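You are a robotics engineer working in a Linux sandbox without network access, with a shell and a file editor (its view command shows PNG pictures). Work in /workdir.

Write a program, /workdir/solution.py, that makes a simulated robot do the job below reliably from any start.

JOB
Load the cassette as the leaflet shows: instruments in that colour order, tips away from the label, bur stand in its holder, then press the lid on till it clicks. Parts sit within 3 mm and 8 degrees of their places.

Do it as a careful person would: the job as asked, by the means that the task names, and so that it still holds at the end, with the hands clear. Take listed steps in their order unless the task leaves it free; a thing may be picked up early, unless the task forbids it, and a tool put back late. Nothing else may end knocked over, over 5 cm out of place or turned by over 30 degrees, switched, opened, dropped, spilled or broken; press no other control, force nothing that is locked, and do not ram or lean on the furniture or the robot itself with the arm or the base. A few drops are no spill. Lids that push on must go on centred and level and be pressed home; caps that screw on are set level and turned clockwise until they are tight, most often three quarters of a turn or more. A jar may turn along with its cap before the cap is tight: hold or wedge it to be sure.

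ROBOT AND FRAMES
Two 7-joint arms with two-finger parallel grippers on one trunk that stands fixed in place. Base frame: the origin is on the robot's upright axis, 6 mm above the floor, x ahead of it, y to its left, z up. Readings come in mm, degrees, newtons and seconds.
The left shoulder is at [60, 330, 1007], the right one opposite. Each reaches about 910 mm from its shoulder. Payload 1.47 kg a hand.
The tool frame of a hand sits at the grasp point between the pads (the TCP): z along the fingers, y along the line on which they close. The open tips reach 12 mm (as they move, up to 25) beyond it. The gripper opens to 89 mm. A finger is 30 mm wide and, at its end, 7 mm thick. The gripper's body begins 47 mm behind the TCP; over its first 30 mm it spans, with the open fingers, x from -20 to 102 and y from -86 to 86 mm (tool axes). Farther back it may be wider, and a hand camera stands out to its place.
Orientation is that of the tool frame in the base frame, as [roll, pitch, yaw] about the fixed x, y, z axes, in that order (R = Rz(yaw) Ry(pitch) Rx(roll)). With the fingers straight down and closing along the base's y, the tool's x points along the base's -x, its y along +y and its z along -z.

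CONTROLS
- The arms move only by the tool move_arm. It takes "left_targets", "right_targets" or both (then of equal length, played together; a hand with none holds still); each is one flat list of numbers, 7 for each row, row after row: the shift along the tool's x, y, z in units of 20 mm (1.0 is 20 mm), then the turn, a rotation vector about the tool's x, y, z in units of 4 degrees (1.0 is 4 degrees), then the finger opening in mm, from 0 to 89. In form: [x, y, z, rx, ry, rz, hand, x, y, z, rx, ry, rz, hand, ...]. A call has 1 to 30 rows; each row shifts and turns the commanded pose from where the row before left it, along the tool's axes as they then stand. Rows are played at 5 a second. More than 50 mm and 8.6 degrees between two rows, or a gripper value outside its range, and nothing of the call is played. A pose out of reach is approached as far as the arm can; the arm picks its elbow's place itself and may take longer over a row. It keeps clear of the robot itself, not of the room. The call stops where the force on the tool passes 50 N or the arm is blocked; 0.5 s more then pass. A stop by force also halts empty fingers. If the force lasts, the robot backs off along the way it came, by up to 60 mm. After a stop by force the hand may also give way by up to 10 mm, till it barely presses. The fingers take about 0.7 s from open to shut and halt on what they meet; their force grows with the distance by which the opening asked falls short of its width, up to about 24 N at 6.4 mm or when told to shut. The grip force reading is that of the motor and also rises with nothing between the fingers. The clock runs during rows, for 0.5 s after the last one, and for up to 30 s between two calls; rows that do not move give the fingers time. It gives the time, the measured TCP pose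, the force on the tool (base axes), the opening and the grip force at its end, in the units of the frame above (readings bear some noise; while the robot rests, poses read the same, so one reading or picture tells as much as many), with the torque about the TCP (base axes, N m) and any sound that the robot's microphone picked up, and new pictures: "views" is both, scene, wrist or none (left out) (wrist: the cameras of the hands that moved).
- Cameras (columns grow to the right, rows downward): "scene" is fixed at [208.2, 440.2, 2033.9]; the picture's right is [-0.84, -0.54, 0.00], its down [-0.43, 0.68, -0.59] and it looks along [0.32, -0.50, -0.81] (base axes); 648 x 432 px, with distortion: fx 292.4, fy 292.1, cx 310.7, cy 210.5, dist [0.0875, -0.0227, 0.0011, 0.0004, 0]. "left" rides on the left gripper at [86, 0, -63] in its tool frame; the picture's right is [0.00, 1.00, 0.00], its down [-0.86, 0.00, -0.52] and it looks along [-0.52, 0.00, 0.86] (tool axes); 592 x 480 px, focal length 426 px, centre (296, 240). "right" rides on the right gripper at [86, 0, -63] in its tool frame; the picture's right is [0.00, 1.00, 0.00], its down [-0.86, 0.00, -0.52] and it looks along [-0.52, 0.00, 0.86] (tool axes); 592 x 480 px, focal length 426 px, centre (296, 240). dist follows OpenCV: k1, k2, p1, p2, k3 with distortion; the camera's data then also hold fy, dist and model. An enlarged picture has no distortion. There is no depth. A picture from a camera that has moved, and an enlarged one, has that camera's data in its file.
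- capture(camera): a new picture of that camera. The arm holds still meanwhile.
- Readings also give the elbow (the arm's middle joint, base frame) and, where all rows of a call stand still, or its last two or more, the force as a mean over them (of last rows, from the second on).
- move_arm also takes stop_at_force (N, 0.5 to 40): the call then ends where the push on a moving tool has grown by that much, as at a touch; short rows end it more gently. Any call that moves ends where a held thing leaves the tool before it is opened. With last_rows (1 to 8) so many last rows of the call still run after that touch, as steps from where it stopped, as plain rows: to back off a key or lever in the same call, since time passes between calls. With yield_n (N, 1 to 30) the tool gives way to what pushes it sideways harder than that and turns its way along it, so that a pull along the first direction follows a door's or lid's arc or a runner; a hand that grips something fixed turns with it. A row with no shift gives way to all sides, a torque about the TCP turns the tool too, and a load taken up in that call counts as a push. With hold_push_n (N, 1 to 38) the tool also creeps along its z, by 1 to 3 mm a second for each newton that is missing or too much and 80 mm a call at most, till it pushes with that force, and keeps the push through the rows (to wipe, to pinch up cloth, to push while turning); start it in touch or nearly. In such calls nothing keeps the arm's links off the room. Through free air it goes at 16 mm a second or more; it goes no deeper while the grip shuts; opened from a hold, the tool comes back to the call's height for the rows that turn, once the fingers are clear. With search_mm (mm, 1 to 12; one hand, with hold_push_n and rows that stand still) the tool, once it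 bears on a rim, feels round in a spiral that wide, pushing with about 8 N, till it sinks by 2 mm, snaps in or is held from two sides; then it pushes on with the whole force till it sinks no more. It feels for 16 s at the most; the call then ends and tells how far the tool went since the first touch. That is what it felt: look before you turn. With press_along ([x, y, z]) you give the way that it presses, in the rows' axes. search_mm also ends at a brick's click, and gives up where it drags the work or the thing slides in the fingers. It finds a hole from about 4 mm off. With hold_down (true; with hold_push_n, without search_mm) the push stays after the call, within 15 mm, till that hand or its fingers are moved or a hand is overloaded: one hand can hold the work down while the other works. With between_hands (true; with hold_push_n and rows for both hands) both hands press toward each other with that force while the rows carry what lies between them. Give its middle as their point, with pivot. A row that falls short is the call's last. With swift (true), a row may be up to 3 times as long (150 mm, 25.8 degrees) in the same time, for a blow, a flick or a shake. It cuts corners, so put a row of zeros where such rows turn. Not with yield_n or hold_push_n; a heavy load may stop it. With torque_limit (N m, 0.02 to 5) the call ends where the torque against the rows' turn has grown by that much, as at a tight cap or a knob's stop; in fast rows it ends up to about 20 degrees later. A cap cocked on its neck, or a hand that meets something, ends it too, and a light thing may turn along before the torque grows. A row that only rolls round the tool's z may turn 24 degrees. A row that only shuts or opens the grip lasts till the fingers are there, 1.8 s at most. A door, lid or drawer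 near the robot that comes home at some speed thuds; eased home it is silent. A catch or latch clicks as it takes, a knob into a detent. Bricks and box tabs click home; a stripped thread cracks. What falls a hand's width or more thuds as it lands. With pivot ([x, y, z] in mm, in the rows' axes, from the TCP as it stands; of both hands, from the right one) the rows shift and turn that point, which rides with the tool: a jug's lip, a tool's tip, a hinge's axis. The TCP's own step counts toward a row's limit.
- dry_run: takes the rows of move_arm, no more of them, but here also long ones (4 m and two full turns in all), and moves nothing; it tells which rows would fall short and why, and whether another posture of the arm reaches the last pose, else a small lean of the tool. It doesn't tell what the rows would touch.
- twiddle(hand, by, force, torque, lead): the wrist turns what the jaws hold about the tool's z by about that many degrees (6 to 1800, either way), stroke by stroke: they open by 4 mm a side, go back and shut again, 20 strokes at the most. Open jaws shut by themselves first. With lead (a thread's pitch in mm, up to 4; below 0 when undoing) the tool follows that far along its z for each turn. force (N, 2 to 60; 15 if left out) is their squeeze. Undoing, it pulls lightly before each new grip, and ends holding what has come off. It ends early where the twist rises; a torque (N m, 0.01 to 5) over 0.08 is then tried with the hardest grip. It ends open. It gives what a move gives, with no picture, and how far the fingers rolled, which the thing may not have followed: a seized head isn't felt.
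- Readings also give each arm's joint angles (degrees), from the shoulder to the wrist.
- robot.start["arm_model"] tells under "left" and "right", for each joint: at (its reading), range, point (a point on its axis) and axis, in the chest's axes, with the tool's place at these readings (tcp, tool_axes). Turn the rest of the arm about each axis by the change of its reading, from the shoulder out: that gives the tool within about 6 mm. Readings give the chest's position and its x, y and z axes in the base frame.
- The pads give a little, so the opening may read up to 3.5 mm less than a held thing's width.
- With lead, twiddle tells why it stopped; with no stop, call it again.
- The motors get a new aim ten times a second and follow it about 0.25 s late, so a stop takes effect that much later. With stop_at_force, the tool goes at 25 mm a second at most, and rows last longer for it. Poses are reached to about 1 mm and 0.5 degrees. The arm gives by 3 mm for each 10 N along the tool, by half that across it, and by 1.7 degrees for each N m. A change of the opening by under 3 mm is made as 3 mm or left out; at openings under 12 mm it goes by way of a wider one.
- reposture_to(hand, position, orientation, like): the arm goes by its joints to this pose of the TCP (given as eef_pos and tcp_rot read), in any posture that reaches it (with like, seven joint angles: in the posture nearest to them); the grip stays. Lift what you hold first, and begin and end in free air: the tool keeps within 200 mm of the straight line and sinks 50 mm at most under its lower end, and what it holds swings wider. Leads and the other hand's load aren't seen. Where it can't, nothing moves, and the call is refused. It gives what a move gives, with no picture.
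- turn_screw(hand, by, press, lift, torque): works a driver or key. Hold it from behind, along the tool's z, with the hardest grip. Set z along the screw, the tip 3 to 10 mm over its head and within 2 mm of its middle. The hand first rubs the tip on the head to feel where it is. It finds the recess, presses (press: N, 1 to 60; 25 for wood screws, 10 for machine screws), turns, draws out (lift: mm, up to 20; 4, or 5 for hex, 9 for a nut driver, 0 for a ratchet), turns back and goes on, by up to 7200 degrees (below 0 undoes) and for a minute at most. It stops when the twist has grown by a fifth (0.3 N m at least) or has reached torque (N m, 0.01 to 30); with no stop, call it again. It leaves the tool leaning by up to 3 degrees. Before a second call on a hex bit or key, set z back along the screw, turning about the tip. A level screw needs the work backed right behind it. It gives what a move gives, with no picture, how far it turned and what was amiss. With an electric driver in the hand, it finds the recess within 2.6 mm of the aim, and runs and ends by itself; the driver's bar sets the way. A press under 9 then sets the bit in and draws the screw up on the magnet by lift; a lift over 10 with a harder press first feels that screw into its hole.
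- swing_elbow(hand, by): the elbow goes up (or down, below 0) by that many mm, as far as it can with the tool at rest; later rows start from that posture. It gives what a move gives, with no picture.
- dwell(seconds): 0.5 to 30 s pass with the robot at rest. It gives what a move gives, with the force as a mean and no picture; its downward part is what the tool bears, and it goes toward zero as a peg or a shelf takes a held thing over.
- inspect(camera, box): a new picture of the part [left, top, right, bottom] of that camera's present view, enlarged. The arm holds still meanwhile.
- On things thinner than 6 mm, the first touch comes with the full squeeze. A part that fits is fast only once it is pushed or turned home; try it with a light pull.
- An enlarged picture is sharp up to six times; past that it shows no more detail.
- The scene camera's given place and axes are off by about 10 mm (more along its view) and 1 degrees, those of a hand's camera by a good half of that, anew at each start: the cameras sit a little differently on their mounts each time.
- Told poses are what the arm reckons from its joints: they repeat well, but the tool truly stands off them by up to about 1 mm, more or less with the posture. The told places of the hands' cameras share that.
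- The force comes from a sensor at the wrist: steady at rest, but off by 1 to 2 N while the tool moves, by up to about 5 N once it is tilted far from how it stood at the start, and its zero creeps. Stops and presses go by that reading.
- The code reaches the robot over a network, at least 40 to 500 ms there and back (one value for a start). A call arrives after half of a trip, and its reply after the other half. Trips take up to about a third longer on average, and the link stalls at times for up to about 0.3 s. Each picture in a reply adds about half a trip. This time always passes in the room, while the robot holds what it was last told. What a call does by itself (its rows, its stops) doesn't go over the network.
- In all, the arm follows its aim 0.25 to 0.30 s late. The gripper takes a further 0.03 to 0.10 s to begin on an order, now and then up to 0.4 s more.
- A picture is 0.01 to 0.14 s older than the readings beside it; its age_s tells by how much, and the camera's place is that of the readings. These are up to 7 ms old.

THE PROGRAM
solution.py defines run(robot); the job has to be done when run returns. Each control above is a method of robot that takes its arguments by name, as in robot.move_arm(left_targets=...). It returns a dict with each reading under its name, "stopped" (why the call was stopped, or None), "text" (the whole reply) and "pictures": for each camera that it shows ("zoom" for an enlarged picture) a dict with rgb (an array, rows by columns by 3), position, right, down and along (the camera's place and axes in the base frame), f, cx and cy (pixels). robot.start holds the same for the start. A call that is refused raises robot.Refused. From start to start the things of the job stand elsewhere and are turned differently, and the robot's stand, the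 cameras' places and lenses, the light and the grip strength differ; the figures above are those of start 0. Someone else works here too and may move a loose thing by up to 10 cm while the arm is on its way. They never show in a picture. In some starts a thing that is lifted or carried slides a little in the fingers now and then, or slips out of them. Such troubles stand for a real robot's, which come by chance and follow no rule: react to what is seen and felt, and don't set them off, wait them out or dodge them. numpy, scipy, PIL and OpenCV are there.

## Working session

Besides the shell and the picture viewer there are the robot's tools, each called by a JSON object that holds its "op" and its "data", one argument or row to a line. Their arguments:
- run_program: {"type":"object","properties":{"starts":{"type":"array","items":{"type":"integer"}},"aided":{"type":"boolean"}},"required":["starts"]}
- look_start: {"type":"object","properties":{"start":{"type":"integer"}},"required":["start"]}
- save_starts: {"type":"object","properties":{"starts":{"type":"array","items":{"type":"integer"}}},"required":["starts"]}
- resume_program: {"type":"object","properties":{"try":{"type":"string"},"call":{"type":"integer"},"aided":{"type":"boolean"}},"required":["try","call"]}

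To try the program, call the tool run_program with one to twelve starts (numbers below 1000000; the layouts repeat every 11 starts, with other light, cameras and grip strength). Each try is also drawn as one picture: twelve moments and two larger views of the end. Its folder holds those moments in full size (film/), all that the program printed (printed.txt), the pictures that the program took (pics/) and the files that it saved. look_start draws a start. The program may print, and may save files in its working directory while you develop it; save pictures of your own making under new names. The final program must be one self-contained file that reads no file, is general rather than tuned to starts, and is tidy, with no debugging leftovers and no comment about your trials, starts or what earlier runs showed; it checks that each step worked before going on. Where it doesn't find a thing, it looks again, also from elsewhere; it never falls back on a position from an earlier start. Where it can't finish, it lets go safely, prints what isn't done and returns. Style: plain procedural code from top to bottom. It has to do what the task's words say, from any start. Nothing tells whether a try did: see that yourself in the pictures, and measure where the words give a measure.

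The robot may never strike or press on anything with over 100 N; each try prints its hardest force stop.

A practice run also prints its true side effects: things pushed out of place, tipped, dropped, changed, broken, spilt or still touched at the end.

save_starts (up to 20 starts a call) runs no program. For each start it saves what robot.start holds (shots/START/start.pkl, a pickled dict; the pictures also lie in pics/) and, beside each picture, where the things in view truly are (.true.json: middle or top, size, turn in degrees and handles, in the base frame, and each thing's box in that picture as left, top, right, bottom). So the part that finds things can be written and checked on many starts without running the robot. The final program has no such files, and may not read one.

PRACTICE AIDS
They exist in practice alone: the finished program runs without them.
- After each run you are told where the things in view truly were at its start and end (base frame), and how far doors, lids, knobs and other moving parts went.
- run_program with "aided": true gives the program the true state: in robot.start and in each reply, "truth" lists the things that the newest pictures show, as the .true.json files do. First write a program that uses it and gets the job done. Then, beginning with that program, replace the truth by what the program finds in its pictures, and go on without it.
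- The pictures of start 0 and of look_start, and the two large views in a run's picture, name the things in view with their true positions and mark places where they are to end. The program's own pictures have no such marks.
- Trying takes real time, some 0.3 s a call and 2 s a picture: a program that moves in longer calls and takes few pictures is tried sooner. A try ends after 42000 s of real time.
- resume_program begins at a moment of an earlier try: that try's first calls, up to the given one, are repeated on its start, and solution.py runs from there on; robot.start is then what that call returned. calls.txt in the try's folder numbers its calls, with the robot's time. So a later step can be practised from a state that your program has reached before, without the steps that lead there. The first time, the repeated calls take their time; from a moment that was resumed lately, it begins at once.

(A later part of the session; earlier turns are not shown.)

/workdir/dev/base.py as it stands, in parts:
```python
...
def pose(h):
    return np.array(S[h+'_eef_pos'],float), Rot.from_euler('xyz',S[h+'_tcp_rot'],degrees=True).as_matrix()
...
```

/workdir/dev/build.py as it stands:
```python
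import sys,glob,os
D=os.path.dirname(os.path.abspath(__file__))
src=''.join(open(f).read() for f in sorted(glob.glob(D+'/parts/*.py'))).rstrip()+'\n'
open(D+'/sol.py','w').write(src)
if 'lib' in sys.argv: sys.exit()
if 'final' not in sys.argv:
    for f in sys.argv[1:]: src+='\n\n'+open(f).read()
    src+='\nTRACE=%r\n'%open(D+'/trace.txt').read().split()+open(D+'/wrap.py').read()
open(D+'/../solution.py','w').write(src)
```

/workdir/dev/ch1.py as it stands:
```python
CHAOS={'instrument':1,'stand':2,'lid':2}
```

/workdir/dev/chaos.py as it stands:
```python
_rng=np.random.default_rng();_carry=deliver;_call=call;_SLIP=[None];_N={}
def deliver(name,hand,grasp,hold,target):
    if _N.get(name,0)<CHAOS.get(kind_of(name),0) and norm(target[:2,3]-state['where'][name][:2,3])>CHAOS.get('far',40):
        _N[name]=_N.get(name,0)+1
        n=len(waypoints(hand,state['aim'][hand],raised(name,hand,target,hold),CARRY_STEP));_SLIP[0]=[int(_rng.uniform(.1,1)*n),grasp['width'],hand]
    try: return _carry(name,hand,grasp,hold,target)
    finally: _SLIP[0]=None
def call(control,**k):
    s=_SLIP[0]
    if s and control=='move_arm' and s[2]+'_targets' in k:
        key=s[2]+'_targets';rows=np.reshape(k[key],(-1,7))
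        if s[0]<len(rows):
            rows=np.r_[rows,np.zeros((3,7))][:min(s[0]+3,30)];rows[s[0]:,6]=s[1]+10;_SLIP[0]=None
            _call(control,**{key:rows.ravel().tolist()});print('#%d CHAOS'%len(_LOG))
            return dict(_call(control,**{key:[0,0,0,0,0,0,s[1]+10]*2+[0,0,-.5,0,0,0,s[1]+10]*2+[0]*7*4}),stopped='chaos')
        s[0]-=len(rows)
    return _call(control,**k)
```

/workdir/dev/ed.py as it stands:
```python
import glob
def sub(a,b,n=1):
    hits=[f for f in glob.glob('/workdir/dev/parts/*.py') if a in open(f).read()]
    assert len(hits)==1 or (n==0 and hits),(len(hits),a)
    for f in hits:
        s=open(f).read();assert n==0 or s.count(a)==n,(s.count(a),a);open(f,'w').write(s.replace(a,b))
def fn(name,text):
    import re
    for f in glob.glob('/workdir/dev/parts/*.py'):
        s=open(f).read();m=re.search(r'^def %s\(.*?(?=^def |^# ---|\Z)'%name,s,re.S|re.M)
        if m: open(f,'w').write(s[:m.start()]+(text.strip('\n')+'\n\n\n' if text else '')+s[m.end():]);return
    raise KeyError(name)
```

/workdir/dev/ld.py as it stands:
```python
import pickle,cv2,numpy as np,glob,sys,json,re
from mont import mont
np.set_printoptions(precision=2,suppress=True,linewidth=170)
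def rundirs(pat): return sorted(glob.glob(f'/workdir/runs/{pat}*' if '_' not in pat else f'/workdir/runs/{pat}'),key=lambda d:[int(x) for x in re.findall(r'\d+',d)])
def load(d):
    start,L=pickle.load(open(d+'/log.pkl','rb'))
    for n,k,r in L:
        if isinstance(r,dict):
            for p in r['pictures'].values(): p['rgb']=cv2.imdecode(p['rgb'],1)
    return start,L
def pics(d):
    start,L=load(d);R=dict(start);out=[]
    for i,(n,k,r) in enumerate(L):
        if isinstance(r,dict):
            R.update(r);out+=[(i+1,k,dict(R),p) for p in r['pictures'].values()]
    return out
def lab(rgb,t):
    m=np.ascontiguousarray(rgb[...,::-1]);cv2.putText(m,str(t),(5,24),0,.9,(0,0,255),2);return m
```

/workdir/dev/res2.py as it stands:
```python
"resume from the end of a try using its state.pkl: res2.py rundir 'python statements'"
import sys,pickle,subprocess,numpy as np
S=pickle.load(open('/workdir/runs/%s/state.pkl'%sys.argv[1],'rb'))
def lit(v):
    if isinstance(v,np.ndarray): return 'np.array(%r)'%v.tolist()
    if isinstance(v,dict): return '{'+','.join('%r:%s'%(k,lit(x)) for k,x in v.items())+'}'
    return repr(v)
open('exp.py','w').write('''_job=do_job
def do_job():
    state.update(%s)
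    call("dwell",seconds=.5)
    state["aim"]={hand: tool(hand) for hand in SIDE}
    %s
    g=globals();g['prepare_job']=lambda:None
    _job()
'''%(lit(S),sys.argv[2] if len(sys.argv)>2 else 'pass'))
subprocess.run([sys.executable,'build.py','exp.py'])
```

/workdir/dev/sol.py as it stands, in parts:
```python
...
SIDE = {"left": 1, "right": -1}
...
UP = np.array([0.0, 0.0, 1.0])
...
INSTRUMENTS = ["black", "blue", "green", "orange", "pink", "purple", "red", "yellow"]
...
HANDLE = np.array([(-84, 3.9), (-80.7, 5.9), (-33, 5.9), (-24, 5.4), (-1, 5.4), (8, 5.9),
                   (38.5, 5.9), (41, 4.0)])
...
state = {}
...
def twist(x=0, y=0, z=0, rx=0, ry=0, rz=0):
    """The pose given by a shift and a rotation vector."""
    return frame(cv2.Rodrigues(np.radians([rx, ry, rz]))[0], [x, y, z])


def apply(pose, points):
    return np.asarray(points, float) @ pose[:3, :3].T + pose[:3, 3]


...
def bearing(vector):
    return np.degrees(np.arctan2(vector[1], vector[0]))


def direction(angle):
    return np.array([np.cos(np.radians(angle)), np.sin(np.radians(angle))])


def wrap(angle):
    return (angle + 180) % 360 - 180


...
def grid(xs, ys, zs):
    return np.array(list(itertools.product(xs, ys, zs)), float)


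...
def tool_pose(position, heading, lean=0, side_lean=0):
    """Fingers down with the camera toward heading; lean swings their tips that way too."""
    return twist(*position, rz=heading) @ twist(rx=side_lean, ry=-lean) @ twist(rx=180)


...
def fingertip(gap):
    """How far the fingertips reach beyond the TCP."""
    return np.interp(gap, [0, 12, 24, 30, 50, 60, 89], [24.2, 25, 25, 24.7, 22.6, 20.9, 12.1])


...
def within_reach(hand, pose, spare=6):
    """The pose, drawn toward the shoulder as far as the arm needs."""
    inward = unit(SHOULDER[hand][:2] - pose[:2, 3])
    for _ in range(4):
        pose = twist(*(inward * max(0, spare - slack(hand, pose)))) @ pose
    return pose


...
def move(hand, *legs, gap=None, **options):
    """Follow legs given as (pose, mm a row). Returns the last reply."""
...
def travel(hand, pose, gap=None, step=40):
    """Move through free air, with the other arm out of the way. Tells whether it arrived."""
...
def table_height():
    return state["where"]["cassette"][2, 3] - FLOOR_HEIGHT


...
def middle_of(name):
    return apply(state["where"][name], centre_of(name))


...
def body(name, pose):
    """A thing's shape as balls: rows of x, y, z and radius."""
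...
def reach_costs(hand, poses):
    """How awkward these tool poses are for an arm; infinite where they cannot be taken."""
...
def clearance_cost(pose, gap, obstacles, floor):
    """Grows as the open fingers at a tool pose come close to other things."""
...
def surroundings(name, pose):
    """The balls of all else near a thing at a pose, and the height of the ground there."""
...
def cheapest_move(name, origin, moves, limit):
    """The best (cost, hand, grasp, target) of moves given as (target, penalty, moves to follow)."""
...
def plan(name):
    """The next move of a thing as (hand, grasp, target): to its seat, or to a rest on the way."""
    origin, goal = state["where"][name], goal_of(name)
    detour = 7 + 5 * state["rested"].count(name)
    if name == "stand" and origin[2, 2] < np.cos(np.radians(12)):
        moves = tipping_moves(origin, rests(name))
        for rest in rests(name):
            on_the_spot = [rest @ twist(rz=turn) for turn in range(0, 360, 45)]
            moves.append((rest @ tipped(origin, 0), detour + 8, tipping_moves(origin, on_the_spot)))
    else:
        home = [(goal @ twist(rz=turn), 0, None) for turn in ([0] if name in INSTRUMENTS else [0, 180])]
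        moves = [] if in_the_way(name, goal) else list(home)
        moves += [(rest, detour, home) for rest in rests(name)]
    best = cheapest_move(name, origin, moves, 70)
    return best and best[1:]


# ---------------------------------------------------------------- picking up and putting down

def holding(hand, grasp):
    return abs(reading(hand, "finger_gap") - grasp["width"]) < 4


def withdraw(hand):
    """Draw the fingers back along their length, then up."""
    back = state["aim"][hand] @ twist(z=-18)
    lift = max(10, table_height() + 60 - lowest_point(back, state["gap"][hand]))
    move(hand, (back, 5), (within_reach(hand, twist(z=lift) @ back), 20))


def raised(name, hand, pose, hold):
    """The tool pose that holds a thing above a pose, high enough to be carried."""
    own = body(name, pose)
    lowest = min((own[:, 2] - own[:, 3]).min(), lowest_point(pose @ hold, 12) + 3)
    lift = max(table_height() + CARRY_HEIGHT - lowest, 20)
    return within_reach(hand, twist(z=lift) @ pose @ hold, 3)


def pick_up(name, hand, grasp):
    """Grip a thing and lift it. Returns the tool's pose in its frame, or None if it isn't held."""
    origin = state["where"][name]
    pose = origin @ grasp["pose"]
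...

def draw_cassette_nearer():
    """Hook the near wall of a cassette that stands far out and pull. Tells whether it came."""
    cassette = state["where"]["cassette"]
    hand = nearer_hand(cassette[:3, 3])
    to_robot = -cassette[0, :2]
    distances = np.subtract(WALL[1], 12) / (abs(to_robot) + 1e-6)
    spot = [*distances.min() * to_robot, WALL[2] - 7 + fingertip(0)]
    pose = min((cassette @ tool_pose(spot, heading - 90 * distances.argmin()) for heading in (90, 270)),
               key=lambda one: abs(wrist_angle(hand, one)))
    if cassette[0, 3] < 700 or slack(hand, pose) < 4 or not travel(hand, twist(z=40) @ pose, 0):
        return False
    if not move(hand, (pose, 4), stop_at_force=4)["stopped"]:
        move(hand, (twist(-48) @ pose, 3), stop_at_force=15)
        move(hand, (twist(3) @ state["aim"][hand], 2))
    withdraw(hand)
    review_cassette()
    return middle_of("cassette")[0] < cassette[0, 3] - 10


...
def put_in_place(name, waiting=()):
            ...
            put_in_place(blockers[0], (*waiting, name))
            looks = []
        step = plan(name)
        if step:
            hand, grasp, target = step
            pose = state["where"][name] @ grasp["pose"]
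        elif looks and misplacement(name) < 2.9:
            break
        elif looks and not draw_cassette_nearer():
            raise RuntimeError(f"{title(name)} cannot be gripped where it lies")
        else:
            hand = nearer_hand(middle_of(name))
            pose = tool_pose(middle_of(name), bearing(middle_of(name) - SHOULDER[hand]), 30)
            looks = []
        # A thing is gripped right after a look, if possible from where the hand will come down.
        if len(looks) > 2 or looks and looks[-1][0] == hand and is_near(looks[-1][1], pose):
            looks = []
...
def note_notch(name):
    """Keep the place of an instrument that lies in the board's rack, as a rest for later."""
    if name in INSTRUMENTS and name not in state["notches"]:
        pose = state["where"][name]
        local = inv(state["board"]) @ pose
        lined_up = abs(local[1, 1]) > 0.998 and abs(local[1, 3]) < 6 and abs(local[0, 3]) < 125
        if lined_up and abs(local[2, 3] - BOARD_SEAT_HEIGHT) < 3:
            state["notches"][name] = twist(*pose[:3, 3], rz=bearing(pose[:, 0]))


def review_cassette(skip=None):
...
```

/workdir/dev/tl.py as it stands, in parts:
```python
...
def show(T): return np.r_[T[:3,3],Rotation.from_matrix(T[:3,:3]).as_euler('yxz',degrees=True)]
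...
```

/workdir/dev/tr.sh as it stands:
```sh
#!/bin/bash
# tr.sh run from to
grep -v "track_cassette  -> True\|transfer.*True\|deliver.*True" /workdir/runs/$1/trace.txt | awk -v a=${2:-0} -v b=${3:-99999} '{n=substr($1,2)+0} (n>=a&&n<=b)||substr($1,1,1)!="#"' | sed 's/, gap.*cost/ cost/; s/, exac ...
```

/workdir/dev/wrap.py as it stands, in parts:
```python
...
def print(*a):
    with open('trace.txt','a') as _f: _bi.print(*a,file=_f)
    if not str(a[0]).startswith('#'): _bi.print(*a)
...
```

View /tmp/a.png

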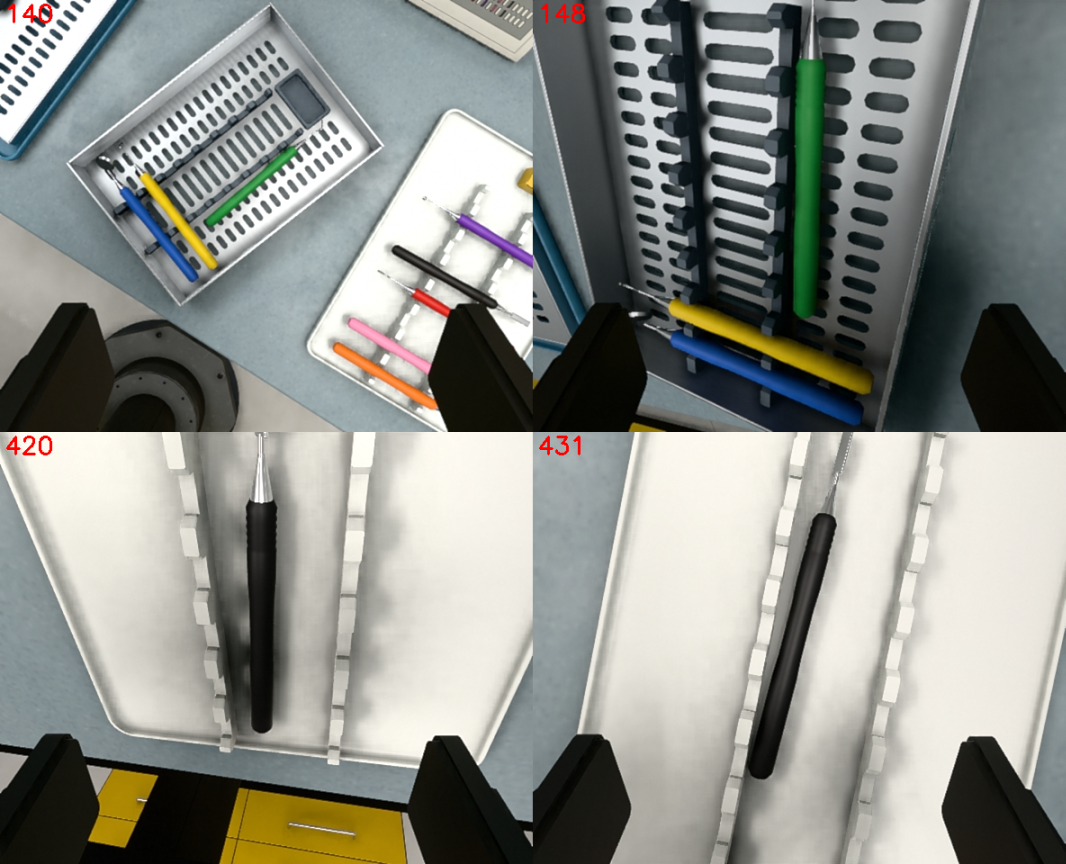

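```bash
cd /workdir/dev && cat > t32.py <<'EOF'
from tl import *
st,L=pickle.load(open('/workdir/runs/021_start33/log.pkl','rb'));S=pickle.load(open('/workdir/runs/021_start33/state.pkl','rb'))
for i in range(419,428):
    n,k,d=L[i];print(i+1,n,d.get('t'),*[d.get('right_'+x) for x in('eef_pos','tcp_rot','ft_force','finger_gap','gripper_force')],str(d.get('stopped'))[:30],[t['centre'] for t in d.get('truth') or [] if 'black' in t['name']])
for d in rundirs('021')+rundirs('017')+rundirs('016'):
    st,L=pickle.load(open(d+'/log.pkl','rb'));S=pickle.load(open(d+'/state.pkl','rb'));T=None
    for r in [st]+[r for n,k,r in L]:
        if isinstance(r,dict):
            T=T or next((t for t in r.get('truth') or [] if 'white' in t['name']),None)
    N=np.array(list(S['notches'].values()));loc=inv(S['board'])@N
    print(d[-11:],np.round(apply(inv(S['board']),T['centre'])[:2],1),round(wrap(2*(T['yaw']+90-bearing(S['board'][:,0])))/2,1),T['size'],'notch y',np.round(loc[:,1,3],1),'yaw',np.round(np.mean([wrap(2*bearing(l[:,0]))/2 for l in loc]),1))
EOF
python3 t32.py
```

```text
420 capture None None None None None None None [[631.0, -196.0, 759.0]]
421 move_arm 1012.5 [633.7, -204.0, 826.2] [-169.9, 5.5, 0.3] [-0.8, 0.1, -0.6] 18.0 0.1 None [[690.0, -185.0, 759.0]]
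422 move_arm 1014.6 [633.3, -202.6, 795.8] [-169.9, 5.6, 0.3] [-0.6, -0.1, -0.6] 18.0 0.1 None [[690.0, -185.0, 759.0]]
423 move_arm 1016.6 [632.6, -201.3, 789.0] [-169.9, 5.5, 0.3] [-0.6, 0.0, -0.2] 18.0 0.0 stopped in row 6 (right hand): [[690.0, -185.0, 759.0]]
424 move_arm 1018.0 [632.6, -201.3, 789.0] [-169.9, 5.5, 0.3] [-0.7, 0.0, -0.3] 18.0 0.1 None [[690.0, -185.0, 759.0]]
425 move_arm 1020.0 [634.7, -203.7, 837.6] [-169.9, 5.5, 0.3] [-0.7, -0.3, -1.2] 18.0 0.0 None [[690.0, -185.0, 759.0]]
426 move_arm 1022.3 [601.3, -205.5, 1072.0] [179.8, -30.7, 13.4] [0.3, -0.4, -0.1] 88.8 0.1 None [[690.0, -185.0, 759.0]]
427 capture None None None None None None None [[690.0, -185.0, 759.0]]
428 move_arm 1035.8 [616.0, -135.2, 843.4] [-180.0, -30.1, 13.4] [0.1, -0.4, 0.2] 88.8 0.1 None [[690.0, -185.0, 759.0]]
021_start30 [24.4  1.5] 0.1 [215.0, 315.0, 21.0] notch y [0.5 1.9 0.1] yaw 0.0
021_start31 [23.8  0.6] -0.4 [215.0, 315.0, 21.0] notch y [ 0.4  1.7 -0.1  0.7  1.6  1.3  0.4 -0. ] yaw 0.1
021_start32 [24.2  0.8] -0.3 [215.0, 315.0, 21.0] notch y [0.7 1.7 0.2 0.9 1.3 1.4 0.8 0.7] yaw -0.2
021_start33 [24.9 -0.4] -0.4 [215.0, 315.0, 21.0] notch y [-1.  -0.2 -0.6 -1.1  0.1 -0.  -1.1 -0.8] yaw -0.4
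/017_start1 [25.1  0.2] 0.1 [215.0, 315.0, 21.0] notch y [-0.6  0.1 -1.3 -0.4 -0.2  0.  -0.4 -0.7] yaw 0.1
/017_start2 [25.7  1.3] 0.0 [215.0, 315.0, 21.0] notch y [-0.2  1.3  0.2  0.   1.2  1.4  0.2  0.3] yaw 0.1
/017_start7 [25.3  0.9] -0.2 [215.0, 315.0, 21.0] notch y [ 0.   1.3 -0.2  0.2  1.2  0.7  0.   0.1] yaw 0.0
017_start17 [24.6 -0.2] 0.2 [215.0, 315.0, 21.0] notch y [-0.8 -1.3 -0.3 -1.8 -0.1 -0.2 -2.2 -1.5] yaw -0.0
017_start22 [24.7 -1.4] -0.4 [215.0, 315.0, 21.0] notch y [-1.6 -1.  -2.  -2.3 -1.  -1.  -1.9 -1.8] yaw 0.0
017_start26 [23.9  3. ] 0.6 [215.0, 315.0, 21.0] notch y [3.4 3.9 3.9 2.6 3.7 4.1 3.1 2.7] yaw -0.0
/016_start1 [24.8  0.1] 0.2 [215.0, 315.0, 21.0] notch y [-0.8  0.1 -1.1 -0.3 -0.3 -0.3 -0.6 -0.5] yaw 0.3
/016_start2 [26.1  1.4] -0.0 [215.0, 315.0, 21.0] notch y [ 0.1  1.1 -0.   0.3  1.3  1.   0.1 -0.1] yaw -0.1
/016_start3 [24.5  4.1] -0.1 [215.0, 315.0, 21.0] notch y [4.  4.6 3.8 3.5 4.8 4.7 3.6 3.5] yaw 0.0
/016_start6 [24.4 -0.2] 0.1 [215.0, 315.0, 21.0] notch y [-0.4 -0.8 -0.3 -1.4 -0.1 -0.1 -1.4 -0.8] yaw 0.0
/016_start7 [25.1  0.2] 0.1 [215.0, 315.0, 21.0] notch y [-0.5  0.1 -0.5 -0.8  0.1  0.3 -0.9 -0.5] yaw -0.0
/016_start8 [23.8  1.8] -0.5 [215.0, 315.0, 21.0] notch y [1.5 4.2 0.5 2.6 3.2 2.  2.1 0.7] yaw 0.0
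/016_start9 [24.4  1.6] -0.5 [215.0, 315.0, 21.0] notch y [0.7 2.6 0.2 1.6 2.6 1.5 1.6 0.9] yaw -0.1
016_start10 [25.4  0.5] 0.1 [215.0, 315.0, 21.0] notch y [-0.1  0.3 -0.2 -1.2  0.3  0.7 -0.7 -0.7] yaw -0.0
```

```bash
cd /workdir/dev && cat > /tmp/e5.py <<'EOF'
from ed import *
sub('''    best = cheapest_move(name, origin, moves, 70)
    return best and best[1:]
''','''    best = cheapest_move(name, origin, moves, 70)
    return best and best[1:]


def plan_stroke(name):
    """How shut fingertips can roll an instrument into the open: (hand, start, shift) or None."""
    origin = state["where"][name]
    obstacles, floor = surroundings(name, origin)
    beside = {side: body(name, origin @ twist(5 * side))[:, None, :3] for side in (-1, 1)}
    side = max(beside, key=lambda s: norm(beside[s] - obstacles[:, :3], axis=2).min(1, initial=30).sum())
    best, limit = None, np.inf
    for heading, along, tilt, roll, overhang in grid(range(0, 360, 90), (0, -20, -40), range(-30, 31, 10),
                                                     (-15, 0, 15), (2, 3.5, 5, 8, 11)):
        across, lengthwise = (7, 15) if heading % 180 else (15, 7)
        height = HANDLE[1, 1] + lengthwise * abs(direction(tilt)[1])
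        start = (origin @ twist(y=along, ry=roll) @ twist(side * (across - overhang), z=height, rx=tilt)
                 @ tool_pose(fingertip(0) * UP, heading))
        # The instrument rolls half as far as the fingers go.
        shift = twist(*side * (2 * overhang + 1) * (origin @ twist(ry=roll / 2))[:3, 0])
        ends = np.array([start, shift @ start])
        cost = 30 / overhang + abs(along + 20) / 10 + abs(roll) / 8
        cost += sum(clearance_cost(end, 0, obstacles, floor) for end in ends)
        for hand in SIDE:
            total = cost + reach_costs(hand, ends).sum()
            if total < limit:
                best, limit = (hand, start, shift), total
    return best
''')
sub('''def draw_cassette_nearer():''','''def roll_clear(name):
    """Roll a fallen instrument away from what it lies against. False if there is no way to."""
    stroke = name in INSTRUMENTS and middle_of(name)[2] < table_height() + 16 and plan_stroke(name)
    if not stroke:
        return False
    hand, start, shift = stroke
    if (travel(hand, within_reach(hand, twist(z=40) @ start), 0)
            and not move(hand, (twist(z=15) @ start, 5), (twist(z=5) @ start, 4), stop_at_force=4)["stopped"]
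            and move(hand, (twist(z=-4) @ start, 0.6), stop_at_force=3)["stopped"]):
        pressed = twist(z=-1.3) @ state["aim"][hand]
        move(hand, (pressed, 0.5), (shift @ pressed, 1), stop_at_force=12)
    withdraw(hand)
    return True


def draw_cassette_nearer():''')
sub('''        elif looks and not draw_cassette_nearer():''','''        elif looks and not (roll_clear(name) or draw_cassette_nearer()):''')
sub('''            state["notches"][name] = twist(*pose[:3, 3], rz=bearing(pose[:, 0]))
''','''            state["notches"][name] = twist(*pose[:3, 3], rz=bearing(pose[:, 0]))
            state["board"] = state["board"] @ twist(y=local[1, 3] / len(state["notches"]))
''')
EOF
PYTHONPATH=. python3 /tmp/e5.py; echo "plan_stroke roll_clear" >> trace.txt; python3 res2.py 021_start30; cat > t33.py <<'EOF'
from t25 import *
for r,n in(('021_start30','green'),('021_start33','black')):
    state.update(pickle.load(open('/workdir/runs/%s/state.pkl'%r,'rb')));t=time.time()
    h,s,sh=plan_stroke(n);o=state['where'][n];print(h,np.round(show(inv(o)@s),1),np.round(o[:3,:3].T@sh[:3,3],1),np.round(sh[:3,3]),time.time()-t)
EOF
python3 t33.py
```

```text
Traceback (most recent call last):
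  File "/workdir/dev/t33.py", line 4, in <module>
    h,s,sh=plan_stroke(n);o=state['where'][n];print(h,np.round(show(inv(o)@s),1),np.round(o[:3,:3].T@sh[:3,3],1),np.round(sh[:3,3]),time.time()-t)
           ~~~~~~~~~~~^^^
  File "/workdir/dev/sol.py", line 1224, in plan_stroke
    for heading, along, tilt, roll, overhang in grid(range(0, 360, 90), (0, -20, -40), range(-30, 31, 10),
                                                ~~~~^^^^^^^^^^^^^^^^^^^^^^^^^^^^^^^^^^^^^^^^^^^^^^^^^^^^^^
TypeError: grid() takes 3 positional arguments but 5 were given
```

{"op": "resume_program", "data": {
  "try": "021_start30",
  "call": 149,
  "aided": true
}}

```text
start 30: the program ran to its end; ended at 376 s after 5 calls; force stops 0; side effects: none; picture: runs/022_start30/film.png
truly, at the start (base frame, mm): open instrument cassette middle [687.0, 14.0, 753.0], turned -26.0 degrees; blue mouth mirror middle [701.0, -274.0, 755.0], turned 175.0 degrees; yellow dental probe middle [609.0, -266.0, 755.0], turned -5.0 degrees; green gum probe middle [763.0, -280.0, 755.0], turned 175.0 degrees; orange spoon excavator middle [547.0, -259.0, 756.0], turned 175.0 degrees; red filling plugger middle [639.0, -270.0, 756.0], turned -5.0 degrees; purple ball burnisher middle [732.0, -279.0, 756.0], turned -5.0 degrees; pink hand scaler middle [578.0, -263.0, 756.0], turned 175.0 degrees; black cement spatula middle [670.0, -271.0, 756.0], turned 175.0 degrees; gold bur stand middle [808.0, -312.0, 752.0], turned 176.0 degrees; cassette lid middle [752.0, 301.0, 755.0], turned -11.0 degrees; white instrument board middle [679.0, -272.0, 746.0], turned -95.0 degrees; blue lid board middle [752.0, 301.0, 741.0], turned -101.0 degrees
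truly, at the end (base frame, mm): open instrument cassette middle [687.0, 14.0, 753.0], turned -26.0 degrees; blue mouth mirror middle [591.0, 62.0, 754.0], turned -26.0 degrees; yellow dental probe middle [613.0, 49.0, 755.0], turned 153.0 degrees; green gum probe middle [690.0, -30.0, 747.0], turned 66.0 degrees; orange spoon excavator middle [547.0, -259.0, 756.0], turned 175.0 degrees; purple ball burnisher middle [732.0, -279.0, 756.0], turned -5.0 degrees; gold bur stand middle [808.0, -312.0, 752.0], turned 176.0 degrees; cassette lid middle [752.0, 301.0, 755.0], turned -11.0 degrees; white instrument board middle [679.0, -272.0, 746.0], turned -95.0 degrees; blue lid board middle [752.0, 301.0, 741.0], turned -101.0 degrees; filling set leaflet middle [1032.0, -24.0, 868.0], turned -94.0 degrees; teal t-shirt middle [890.0, 690.0, 738.0], its own corners (two of the hem, then the upper outer ends) [[621.0, 522.0, 738.0], [640.0, 886.0, 739.0], [1031.0, 958.0, 739.0], [1003.0, 409.0, 739.0]], the middle of its top edge [1114.0, 678.0, 737.0], 100% lying open
Traceback (most recent call last):
  File "solution.py", line 1652, in run
    _run(_Rec(robot))
    ~~~~^^^^^^^^^^^^^
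  File "solution.py", line 1587, in run
    do_job()
    ~~~~~~^^
  File "solution.py", line 1605, in do_job
    _job()
    ~~~~^^
  File "solution.py", line 1554, in do_job
    load_parts(state["order"])
    ~~~~~~~~~~^^^^^^^^^^^^^^^^
  File "solution.py", line 1512, in load_parts
    put_in_place(name)
    ~~~~~~~~~~~~^^^^^^
  File "solution.py", line 1436, in put_in_place
    elif looks and not (roll_clear(name) or draw_cassette_nearer()):
                        ~~~~~~~~~~^^^^^^
  File "solution.py", line 1644, in w
    try: r=f(*a,**k)
           ~^^^^^^^^
  File "solution.py", line 1347, in roll_clear
    stroke = name in INSTRUMENTS and middle_of(name)[2] < table_height() + 16 and plan_stroke(name)
                                                                                  ~~~~~~~~~~~^^^^^^
  File "solution.py", line 1644, in w
    try: r=f(*a,**k)
           ~^^^^^^^^
  File "solution.py", line 1224, in plan_stroke
    for heading, along, tilt, roll, overhang in grid(range(0, 360, 90), (0, -20, -40), range(-30, 31, 10),
                                                ~~~~^^^^^^^^^^^^^^^^^^^^^^^^^^^^^^^^^^^^^^^^^^^^^^^^^^^^^^
TypeError: grid() takes 3 positional arguments but 5 were given

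END t 376.1 calls 5 cpu 27
```

```bash
cd /workdir/dev && ./tr.sh 022_start30 0 70 | grep -v "mis .* -> [0]\.\|fit_mount\|lower.*True" | head -50; python3 ev.py 022
```

```text
#1 mis yellow -> 1.05 
#1 mis green -> 69.03 
#1 mis orange -> 310.83 
#1 mis red -> 283.01 
#1 mis purple -> 264.93 
#1 mis pink -> 299.67 
#1 mis black -> 267.85 
#1 plan green -> None  [13.2s]
#5 examine green right -> True <690.5 -31.1 746.4 -0.0 0.5 -113.3>
#5 mis green -> 69.04 
#5 plan green -> None  [12.0s]
#5 mis green -> 69.04 
Traceback (most recent call last):
  File "solution.py", line 1652, in run
    _run(_Rec(robot))
    ~~~~^^^^^^^^^^^^^
  File "solution.py", line 1587, in run
    do_job()
    ~~~~~~^^
  File "solution.py", line 1605, in do_job
    _job()
    ~~~~^^
  File "solution.py", line 1554, in do_job
    load_parts(state["order"])
    ~~~~~~~~~~^^^^^^^^^^^^^^^^
  File "solution.py", line 1512, in load_parts
    put_in_place(name)
    ~~~~~~~~~~~~^^^^^^
  File "solution.py", line 1436, in put_in_place
    elif looks and not (roll_clear(name) or draw_cassette_nearer()):
                        ~~~~~~~~~~^^^^^^
  File "solution.py", line 1644, in w
    try: r=f(*a,**k)
           ~^^^^^^^^
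  File "solution.py", line 1347, in roll_clear
    stroke = name in INSTRUMENTS and middle_of(name)[2] < table_height() + 16 and plan_stroke(name)
                                                                                  ~~~~~~~~~~~^^^^^^
  File "solution.py", line 1644, in w
    try: r=f(*a,**k)
           ~^^^^^^^^
  File "solution.py", line 1224, in plan_stroke
    for heading, along, tilt, roll, overhang in grid(range(0, 360, 90), (0, -20, -40), range(-30, 31, 10),
                                                ~~~~^^^^^^^^^^^^^^^^^^^^^^^^^^^^^^^^^^^^^^^^^^^^^^^^^^^^^^
TypeError: grid() takes 3 positional arguments but 5 were given

END t 376.1 calls 5 cpu 27
022_start30 blu(0.7,1.3,-1;-0,0) yel(1.1,-0.3,0;179,0)!! gre(79.9,-37.8,-8;92,0)!! ora(26.0,-305.2,1;-159,0)!! red(88.6,-274.5,1;21,0)!! pur(151.2,-242.1,1;21,0)!! pin(-19.3,-296.3,1;-159,0)!! bla(43.3,-263.9,1;-158,0)!! sta(147.0,-240.6,-4;22,0)!! lid(-66.6,286.6,-20;15,0)!! | END t 376.1 calls 5 cpu 27
```

```bash
cd /workdir/dev && python3 - <<'EOF'
from ed import *
fn('grid','''def grid(*axes):
    return np.array(list(itertools.product(*axes)), float)
''')
EOF
python3 t33.py && python3 res2.py 021_start30 "put_in_place('green');review_cassette();return"
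```

```text
left [   2.   -24.2   32.3 -170.     0.   -90. ] [11. -0.  0.] [ -4. -10.   0.] 0.4288604259490967
right [   7.   -20.    30.1 -180.     0.   180. ] [17.  0. -0.] [ -0. -17.   0.] 0.4062373638153076
```

{"op": "resume_program", "data": {
  "try": "021_start30",
  "call": 149,
  "aided": true
}}

```text
start 30: the program ran to its end; ended at 515 s after 51 calls; force stops 0; side effects: none; picture: runs/023_start30/film.png
truly, at the start (base frame, mm): open instrument cassette middle [687.0, 14.0, 753.0], turned -26.0 degrees; blue mouth mirror middle [701.0, -274.0, 755.0], turned 175.0 degrees; yellow dental probe middle [609.0, -266.0, 755.0], turned -5.0 degrees; green gum probe middle [763.0, -280.0, 755.0], turned 175.0 degrees; orange spoon excavator middle [547.0, -259.0, 756.0], turned 175.0 degrees; red filling plugger middle [639.0, -270.0, 756.0], turned -5.0 degrees; purple ball burnisher middle [732.0, -279.0, 756.0], turned -5.0 degrees; pink hand scaler middle [578.0, -263.0, 756.0], turned 175.0 degrees; black cement spatula middle [670.0, -271.0, 756.0], turned 175.0 degrees; gold bur stand middle [808.0, -312.0, 752.0], turned 176.0 degrees; cassette lid middle [752.0, 301.0, 755.0], turned -11.0 degrees; white instrument board middle [679.0, -272.0, 746.0], turned -95.0 degrees; blue lid board middle [752.0, 301.0, 741.0], turned -101.0 degrees
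truly, at the end (base frame, mm): open instrument cassette middle [687.0, 14.0, 753.0], turned -26.0 degrees; blue mouth mirror middle [591.0, 62.0, 754.0], turned -26.0 degrees; yellow dental probe middle [613.0, 49.0, 755.0], turned 153.0 degrees; green gum probe middle [635.0, 40.0, 755.0], turned 154.0 degrees; orange spoon excavator middle [547.0, -259.0, 756.0], turned 175.0 degrees; red filling plugger middle [639.0, -270.0, 756.0], turned -5.0 degrees; purple ball burnisher middle [732.0, -279.0, 756.0], turned -5.0 degrees; pink hand scaler middle [578.0, -263.0, 756.0], turned 175.0 degrees; black cement spatula middle [671.0, -272.0, 756.0], turned 176.0 degrees; gold bur stand middle [808.0, -312.0, 752.0], turned 176.0 degrees; cassette lid middle [752.0, 301.0, 755.0], turned -11.0 degrees; white instrument board middle [679.0, -272.0, 746.0], turned -95.0 degrees; blue lid board middle [752.0, 301.0, 741.0], turned -101.0 degrees; teal t-shirt middle [890.0, 690.0, 738.0], its own corners (two of the hem, then the upper outer ends) [[621.0, 522.0, 738.0], [640.0, 886.0, 739.0], [1031.0, 958.0, 739.0], [1003.0, 409.0, 739.0]], the middle of its top edge [1114.0, 678.0, 737.0], 100% lying open
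The cassette is loaded and its lid has clicked home.
END t 514.8 calls 51 cpu 42
```

```bash
cd /workdir/dev && ./tr.sh 023_start30 0 70 | grep -v "mis .* -> \|fit_mount\|lower.*True" | head -50
```

```text
#1 plan green -> None  [11.4s]
#5 examine green right -> True <690.6 -30.9 747.0 -0.0 0.5 -113.3>
#5 plan green -> None  [11.8s]
#5  plan_stroke green -> (left, <667.4 -23.1 779.1 -169.5 0.0 156.7>, <-4.4 -10.1 0.0 0.0 0.0 -0.0>) 
#9 t=401  row 12 (left hand) F
#11 roll_clear green -> True 
#16 examine green right -> True <687.1 -36.9 746.0 -0.0 0.4 -116.2>
#16 plan green -> None  [12.2s]
#16  plan_stroke green -> (left, <665.9 -34.2 775.9 -180.0 -0.4 63.8>, <-7.5 -15.3 0.0 0.0 0.0 -0.0>) 
#20 t=446  row 11 (left hand) F
#22 roll_clear green -> True 
#27 examine green right -> True <678.7 -52.7 745.6 -0.0 0.3 -118.0>
#27 plan green -> (right, {pose:<1.9 -0.0 21.9 180.0 -5.0 -90.0>, width:12 cost:3.09}, <634.8 39.5 754.3 0.0 0.0 -25.8>) 
#31 examine green right -> True <678.8 -52.6 747.3 0.0 -0.1 -118.2>
#31 plan green -> (right, {pose:<1.9 -0.0 21.9 180.0 -5.0 -90.0>, width:12 cost:3.09}, <635.1 39.5 754.7 0.0 0.0 -25.8>) 
#36  pick_up green right -> <1.9 0.2 21.9 -180.0 -5.0 -90.0> 
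#40 t=490  row 14 (right hand) F
#46 examine green right -> True <635.1 40.4 754.5 0.0 0.0 -25.8>
#49 review_cassette  -> None 
The cassette is loaded and its lid has clicked home.
END t 514.8 calls 51 cpu 42
```

```bash
cd /workdir/dev && python3 build.py chaos.py ch1.py
```

```text
(no output)
```

{"op": "run_program", "data": {
  "starts": [34,35,36,37,38,39],
  "aided": true
}}

```text
start 34: the program ran to its end; ended at 1180 s after 486 calls; force stops 0; side effects: none; picture: runs/024_start34/film.png
truly, at the start (base frame, mm): open instrument cassette middle [704.0, 165.0, 755.0], turned 176.0 degrees; blue mouth mirror middle [726.0, -119.0, 758.0], turned 179.0 degrees; yellow dental probe middle [633.0, -117.0, 758.0], turned -1.0 degrees; green gum probe middle [788.0, -120.0, 758.0], turned 179.0 degrees; orange spoon excavator middle [571.0, -115.0, 758.0], turned 179.0 degrees; red filling plugger middle [664.0, -119.0, 758.0], turned -1.0 degrees; purple ball burnisher middle [757.0, -121.0, 758.0], turned -1.0 degrees; pink hand scaler middle [602.0, -116.0, 758.0], turned 179.0 degrees; black cement spatula middle [695.0, -118.0, 758.0], turned 179.0 degrees; gold bur stand middle [826.0, -54.0, 755.0], turned -171.0 degrees; cassette lid middle [649.0, 430.0, 757.0], turned -5.0 degrees; white instrument board middle [704.0, -118.0, 749.0], turned -91.0 degrees; blue lid board middle [649.0, 430.0, 743.0], turned -95.0 degrees
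truly, at the end (base frame, mm): open instrument cassette middle [662.0, 165.0, 755.0], turned 175.0 degrees; blue mouth mirror middle [769.0, 154.0, 757.0], turned 175.0 degrees; yellow dental probe middle [745.0, 158.0, 757.0], turned 86.0 degrees; green gum probe middle [721.0, 161.0, 757.0], turned -116.0 degrees; orange spoon excavator middle [696.0, 163.0, 757.0], turned 85.0 degrees; red filling plugger middle [671.0, 167.0, 757.0], turned 70.0 degrees; purple ball burnisher middle [645.0, 169.0, 757.0], turned 154.0 degrees; pink hand scaler middle [621.0, 167.0, 765.0], turned -86.0 degrees; black cement spatula middle [595.0, 170.0, 757.0], turned 173.0 degrees; gold bur stand middle [617.0, 102.0, 762.0], turned -55.0 degrees; cassette lid middle [649.0, 430.0, 757.0], turned -5.0 degrees; blue lid board middle [649.0, 430.0, 743.0], turned -95.0 degrees; teal t-shirt middle [721.0, 834.0, 741.0], its own corners (two of the hem, then the upper outer ends) [[493.0, 613.0, 740.0], [436.0, 973.0, 741.0], [804.0, 1125.0, 741.0], [889.0, 583.0, 741.0]], the middle of its top edge [942.0, 869.0, 740.0], 100% lying open
Stopped: the bur stand cannot be gripped where it lies. Not done: loading the bur stand, closing the lid.
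END t 1179.4 calls 486 cpu 147

start 35: the program ran to its end; ended at 1214 s after 535 calls; force stops 0; side effects: none; picture: runs/024_start35/film.png
truly, at the start (base frame, mm): open instrument cassette middle [689.0, 23.0, 764.0], turned -95.0 degrees; blue mouth mirror middle [729.0, -255.0, 766.0], turned -180.0 degrees; yellow dental probe middle [636.0, -255.0, 766.0], turned 0.0 degrees; green gum probe middle [791.0, -255.0, 766.0], turned -180.0 degrees; orange spoon excavator middle [574.0, -254.0, 767.0], turned -180.0 degrees; red filling plugger middle [667.0, -257.0, 767.0], turned 0.0 degrees; purple ball burnisher middle [760.0, -257.0, 767.0], turned 0.0 degrees; pink hand scaler middle [605.0, -255.0, 767.0], turned -180.0 degrees; black cement spatula middle [698.0, -255.0, 767.0], turned -180.0 degrees; gold bur stand middle [835.0, -255.0, 763.0], turned 0.0 degrees; cassette lid middle [691.0, 328.0, 766.0], turned 16.0 degrees; white instrument board middle [707.0, -255.0, 757.0], turned -90.0 degrees; blue lid board middle [691.0, 328.0, 752.0], turned -74.0 degrees
truly, at the end (base frame, mm): open instrument cassette middle [689.0, 23.0, 764.0], turned -95.0 degrees; blue mouth mirror middle [699.0, 131.0, 765.0], turned -95.0 degrees; yellow dental probe middle [697.0, 106.0, 765.0], turned -95.0 degrees; green gum probe middle [694.0, 81.0, 766.0], turned 85.0 degrees; orange spoon excavator middle [691.0, 56.0, 766.0], turned 85.0 degrees; red filling plugger middle [688.0, 32.0, 766.0], turned -15.0 degrees; purple ball burnisher middle [685.0, 6.0, 766.0], turned -95.0 degrees; pink hand scaler middle [685.0, -18.0, 766.0], turned -95.0 degrees; black cement spatula middle [688.0, -81.0, 766.0], turned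 -113.0 degrees; gold bur stand middle [835.0, -255.0, 763.0], turned 0.0 degrees; cassette lid middle [691.0, 328.0, 766.0], turned 16.0 degrees; teal t-shirt middle [785.0, 742.0, 749.0], its own corners (two of the hem, then the upper outer ends) [[543.0, 536.0, 748.0], [509.0, 900.0, 749.0], [886.0, 1027.0, 749.0], [937.0, 481.0, 749.0]], the middle of its top edge [1008.0, 763.0, 748.0], 100% lying open; blue lid board middle [691.0, 328.0, 752.0], turned -74.0 degrees; white instrument board middle [707.0, -255.0, 757.0], turned -90.0 degrees
Stopped: the black instrument does not come to sit in its place. Not done: loading the instruments, loading the bur stand, closing the lid.
END t 1213.5 calls 535 cpu 148

start 36: the program ran to its end; ended at 1106 s after 522 calls; force stops 0; side effects: none; picture: runs/024_start36/film.png
truly, at the start (base frame, mm): open instrument cassette middle [696.0, -94.0, 762.0], turned -111.0 degrees; blue mouth mirror middle [697.0, -398.0, 764.0], turned 174.0 degrees; yellow dental probe middle [605.0, -388.0, 764.0], turned -6.0 degrees; green gum probe middle [759.0, -405.0, 764.0], turned 174.0 degrees; orange spoon excavator middle [543.0, -381.0, 765.0], turned 174.0 degrees; red filling plugger middle [636.0, -393.0, 765.0], turned -6.0 degrees; purple ball burnisher middle [728.0, -403.0, 765.0], turned -6.0 degrees; pink hand scaler middle [574.0, -385.0, 765.0], turned 174.0 degrees; black cement spatula middle [667.0, -395.0, 765.0], turned 174.0 degrees; gold bur stand middle [803.0, -409.0, 761.0], turned -6.0 degrees; cassette lid middle [736.0, 234.0, 764.0], turned -6.0 degrees; blue lid board middle [736.0, 234.0, 750.0], turned -96.0 degrees
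truly, at the end (base frame, mm): open instrument cassette middle [611.0, -109.0, 762.0], turned -104.0 degrees; blue mouth mirror middle [637.0, -3.0, 765.0], turned 76.0 degrees; yellow dental probe middle [631.0, -29.0, 764.0], turned -175.0 degrees; green gum probe middle [624.0, -52.0, 764.0], turned -103.0 degrees; orange spoon excavator middle [618.0, -76.0, 764.0], turned 76.0 degrees; red filling plugger middle [610.0, -101.0, 764.0], turned -103.0 degrees; purple ball burnisher middle [605.0, -124.0, 764.0], turned 76.0 degrees; pink hand scaler middle [601.0, -149.0, 764.0], turned 76.0 degrees; black cement spatula middle [595.0, -173.0, 764.0], turned -104.0 degrees; gold bur stand middle [587.0, -210.0, 764.0], turned -104.0 degrees; cassette lid middle [611.0, -109.0, 784.0], turned 76.0 degrees; white instrument board middle [676.0, -396.0, 755.0], turned -96.0 degrees; teal t-shirt middle [846.0, 615.0, 747.0], its own corners (two of the hem, then the upper outer ends) [[586.0, 433.0, 747.0], [587.0, 798.0, 748.0], [973.0, 889.0, 748.0], [972.0, 340.0, 748.0]], the middle of its top edge [1070.0, 614.0, 747.0], 100% lying open
The cassette is loaded and its lid has clicked home.
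END t 1105.2 calls 522 cpu 147

start 37: the program ran to its end; ended at 1003 s after 448 calls; force stops 0; side effects: none; picture: runs/024_start37/film.png
truly, at the start (base frame, mm): open instrument cassette middle [696.0, -103.0, 764.0], turned -95.0 degrees; blue mouth mirror middle [716.0, -396.0, 767.0], turned 173.0 degrees; yellow dental probe middle [624.0, -385.0, 767.0], turned -7.0 degrees; green gum probe middle [777.0, -404.0, 767.0], turned 173.0 degrees; orange spoon excavator middle [562.0, -376.0, 767.0], turned 173.0 degrees; red filling plugger middle [654.0, -390.0, 767.0], turned -7.0 degrees; purple ball burnisher middle [747.0, -402.0, 767.0], turned -7.0 degrees; pink hand scaler middle [593.0, -381.0, 767.0], turned 173.0 degrees; black cement spatula middle [685.0, -392.0, 767.0], turned 173.0 degrees; gold bur stand middle [831.0, -350.0, 764.0], turned -173.0 degrees; cassette lid middle [742.0, 190.0, 766.0], turned 6.0 degrees; blue lid board middle [742.0, 190.0, 752.0], turned -84.0 degrees; white instrument board middle [694.0, -394.0, 758.0], turned -97.0 degrees
truly, at the end (base frame, mm): open instrument cassette middle [696.0, -103.0, 764.0], turned -95.0 degrees; blue mouth mirror middle [706.0, 5.0, 766.0], turned -94.0 degrees; yellow dental probe middle [704.0, -19.0, 766.0], turned 1.0 degrees; green gum probe middle [700.0, -45.0, 766.0], turned -169.0 degrees; black cement spatula middle [690.0, -170.0, 766.0], turned 85.0 degrees; gold bur stand middle [687.0, -206.0, 767.0], turned -95.0 degrees; cassette lid middle [696.0, -103.0, 786.0], turned -95.0 degrees; white instrument board middle [694.0, -394.0, 758.0], turned -97.0 degrees; teal t-shirt middle [892.0, 570.0, 750.0], its own corners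 (two of the hem, then the upper outer ends) [[623.0, 400.0, 749.0], [641.0, 765.0, 750.0], [1032.0, 838.0, 750.0], [1005.0, 289.0, 750.0]], the middle of its top edge [1115.0, 559.0, 749.0], 100% lying open
The cassette is loaded and its lid has clicked home.
END t 1002.5 calls 448 cpu 84

start 38: the program ran to its end; ended at 1133 s after 509 calls; force stops 0; side effects: none; picture: runs/024_start38/film.png
truly, at the start (base frame, mm): open instrument cassette middle [688.0, 0.0, 764.0], turned -103.0 degrees; blue mouth mirror middle [703.0, -309.0, 766.0], turned -179.0 degrees; yellow dental probe middle [610.0, -311.0, 766.0], turned 1.0 degrees; green gum probe middle [765.0, -308.0, 766.0], turned -179.0 degrees; orange spoon excavator middle [548.0, -311.0, 767.0], turned -179.0 degrees; red filling plugger middle [641.0, -312.0, 767.0], turned 1.0 degrees; purple ball burnisher middle [734.0, -310.0, 767.0], turned 1.0 degrees; pink hand scaler middle [579.0, -311.0, 767.0], turned -179.0 degrees; black cement spatula middle [672.0, -309.0, 767.0], turned -179.0 degrees; gold bur stand middle [809.0, -307.0, 763.0], turned 1.0 degrees; cassette lid middle [721.0, 324.0, 766.0], turned -17.0 degrees; white instrument board middle [681.0, -309.0, 757.0], turned -89.0 degrees
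truly, at the end (base frame, mm): open instrument cassette middle [631.0, -17.0, 764.0], turned -106.0 degrees; blue mouth mirror middle [660.0, 86.0, 765.0], turned -106.0 degrees; yellow dental probe middle [653.0, 63.0, 765.0], turned -106.0 degrees; pink hand scaler middle [619.0, -57.0, 766.0], turned -34.0 degrees; black cement spatula middle [612.0, -82.0, 766.0], turned -33.0 degrees; gold bur stand middle [603.0, -117.0, 766.0], turned -106.0 degrees; cassette lid middle [636.0, -1.0, 796.0], turned -76.0 degrees; white instrument board middle [681.0, -310.0, 757.0], turned -89.0 degrees; blue lid board middle [721.0, 324.0, 752.0], turned -107.0 degrees; teal t-shirt middle [861.0, 717.0, 749.0], its own corners (two of the hem, then the upper outer ends) [[599.0, 539.0, 749.0], [605.0, 904.0, 750.0], [993.0, 990.0, 750.0], [984.0, 441.0, 750.0]], the middle of its top edge [1085.0, 713.0, 748.0], 100% lying open
Stopped: the cassette is not to be seen. Not done: closing the lid.
END t 1132.7 calls 509 cpu 149

start 39: the program ran to its end; ended at 1387 s after 545 calls; force stops 0; side effects: none; picture: runs/024_start39/film.png
truly, at the start (base frame, mm): open instrument cassette middle [682.0, 16.0, 749.0], turned 172.0 degrees; blue mouth mirror middle [730.0, -242.0, 751.0], turned 176.0 degrees; yellow dental probe middle [637.0, -235.0, 751.0], turned -4.0 degrees; green gum probe middle [792.0, -246.0, 751.0], turned 176.0 degrees; orange spoon excavator middle [575.0, -230.0, 752.0], turned 176.0 degrees; red filling plugger middle [668.0, -239.0, 752.0], turned -4.0 degrees; purple ball burnisher middle [761.0, -245.0, 752.0], turned -4.0 degrees; pink hand scaler middle [606.0, -233.0, 752.0], turned 176.0 degrees; black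 cement spatula middle [699.0, -239.0, 752.0], turned 176.0 degrees; gold bur stand middle [919.0, -246.0, 744.0], turned 75.0 degrees; cassette lid middle [707.0, 343.0, 751.0], turned -6.0 degrees; white instrument board middle [708.0, -240.0, 742.0], turned -94.0 degrees; blue lid board middle [707.0, 343.0, 737.0], turned -96.0 degrees
truly, at the end (base frame, mm): open instrument cassette middle [681.0, 16.0, 749.0], turned 172.0 degrees; blue mouth mirror middle [789.0, 1.0, 750.0], turned 173.0 degrees; yellow dental probe middle [764.0, 6.0, 751.0], turned -8.0 degrees; green gum probe middle [740.0, 8.0, 750.0], turned 172.0 degrees; orange spoon excavator middle [714.0, 13.0, 751.0], turned 83.0 degrees; red filling plugger middle [689.0, 16.0, 751.0], turned 173.0 degrees; purple ball burnisher middle [665.0, 21.0, 751.0], turned 89.0 degrees; pink hand scaler middle [640.0, 21.0, 751.0], turned -87.0 degrees; black cement spatula middle [615.0, 25.0, 751.0], turned 173.0 degrees; gold bur stand middle [578.0, 30.0, 751.0], turned 173.0 degrees; cassette lid middle [681.0, 16.0, 771.0], turned -8.0 degrees; blue lid board middle [707.0, 343.0, 737.0], turned -96.0 degrees; teal t-shirt middle [839.0, 732.0, 734.0], its own corners (two of the hem, then the upper outer ends) [[586.0, 540.0, 734.0], [573.0, 905.0, 735.0], [956.0, 1011.0, 735.0], [976.0, 463.0, 735.0]], the middle of its top edge [1063.0, 741.0, 733.0], 100% lying open; white instrument board middle [708.0, -240.0, 742.0], turned -94.0 degrees
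The cassette is loaded and its lid has clicked home.
END t 1386.6 calls 545 cpu 120
```

```bash
cd /workdir/dev && f(){ ./tr.sh $@ | grep -v "mis .* -> \|fit_mount\|lower.*True\| row " | sed 's/width:.. //; s/{pose://'; }; f 024_start34 435 | tail -28; echo; f 024_start38 478 | tail -22
```

```text
#436 review_cassette  -> None 
#436 plan stand -> (right, <-1.1 0.0 33.9 -154.0 0.0 -180.0>, cost:5.97}, <599.3 174.8 744.6 0.0 0.0 -5.9>) 
#441 examine stand right -> True <824.7 -54.0 743.0 0.1 0.0 8.8>
#441 plan stand -> (right, <-1.1 0.0 33.9 -154.0 0.0 -180.0>, cost:5.97}, <599.3 174.8 744.6 0.0 0.0 -5.9>) 
#446  pick_up stand right -> <-1.2 0.0 33.9 -153.9 0.0 180.0> 
#447 CHAOS
#448  deliver stand right -> False 
#449 transfer stand right -> False 
#453 sight stand -> (0.62, <654.8 101.8 744.6 -0.0 -0.2 133.8>) 
#455 review_cassette  -> None 
#455 plan stand -> None  [18.0s]
#463   burs_up  -> <651.5 104.8 770.7 -138.9 -8.6 134.7> 
#463  examine_fallen_stand left -> True  [5.9s]
#463 examine stand left -> True <651.5 104.8 770.7 -138.9 -8.6 134.7> [5.9s]
#463 plan stand -> None  [5.4s]
#463 roll_clear stand -> False 
#470  track_cassette  -> False 
#472  find_cassette  -> None  [3.0s]
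#474  track_cassette  -> False 
#476  find_cassette  -> None  [3.1s]
#476 review_cassette  -> None  [6.4s]
#484   burs_up  -> <608.0 105.1 770.2 -137.2 -11.1 132.4> 
#484  examine_fallen_stand left -> True  [5.4s]
#484 examine stand left -> True <608.0 105.1 770.2 -137.2 -11.1 132.4> [5.4s]
#484 plan stand -> None  [6.2s]
#484 roll_clear stand -> False 
Stopped: the bur stand cannot be gripped where it lies. Not done: loading the bur stand, closing the lid.
END t 1179.4 calls 486 cpu 147

#480   track_cassette  -> False 
Stopped: the cassette is not to be seen. Not done: closing the lid.
END t 1132.7 calls 509 cpu 149
```

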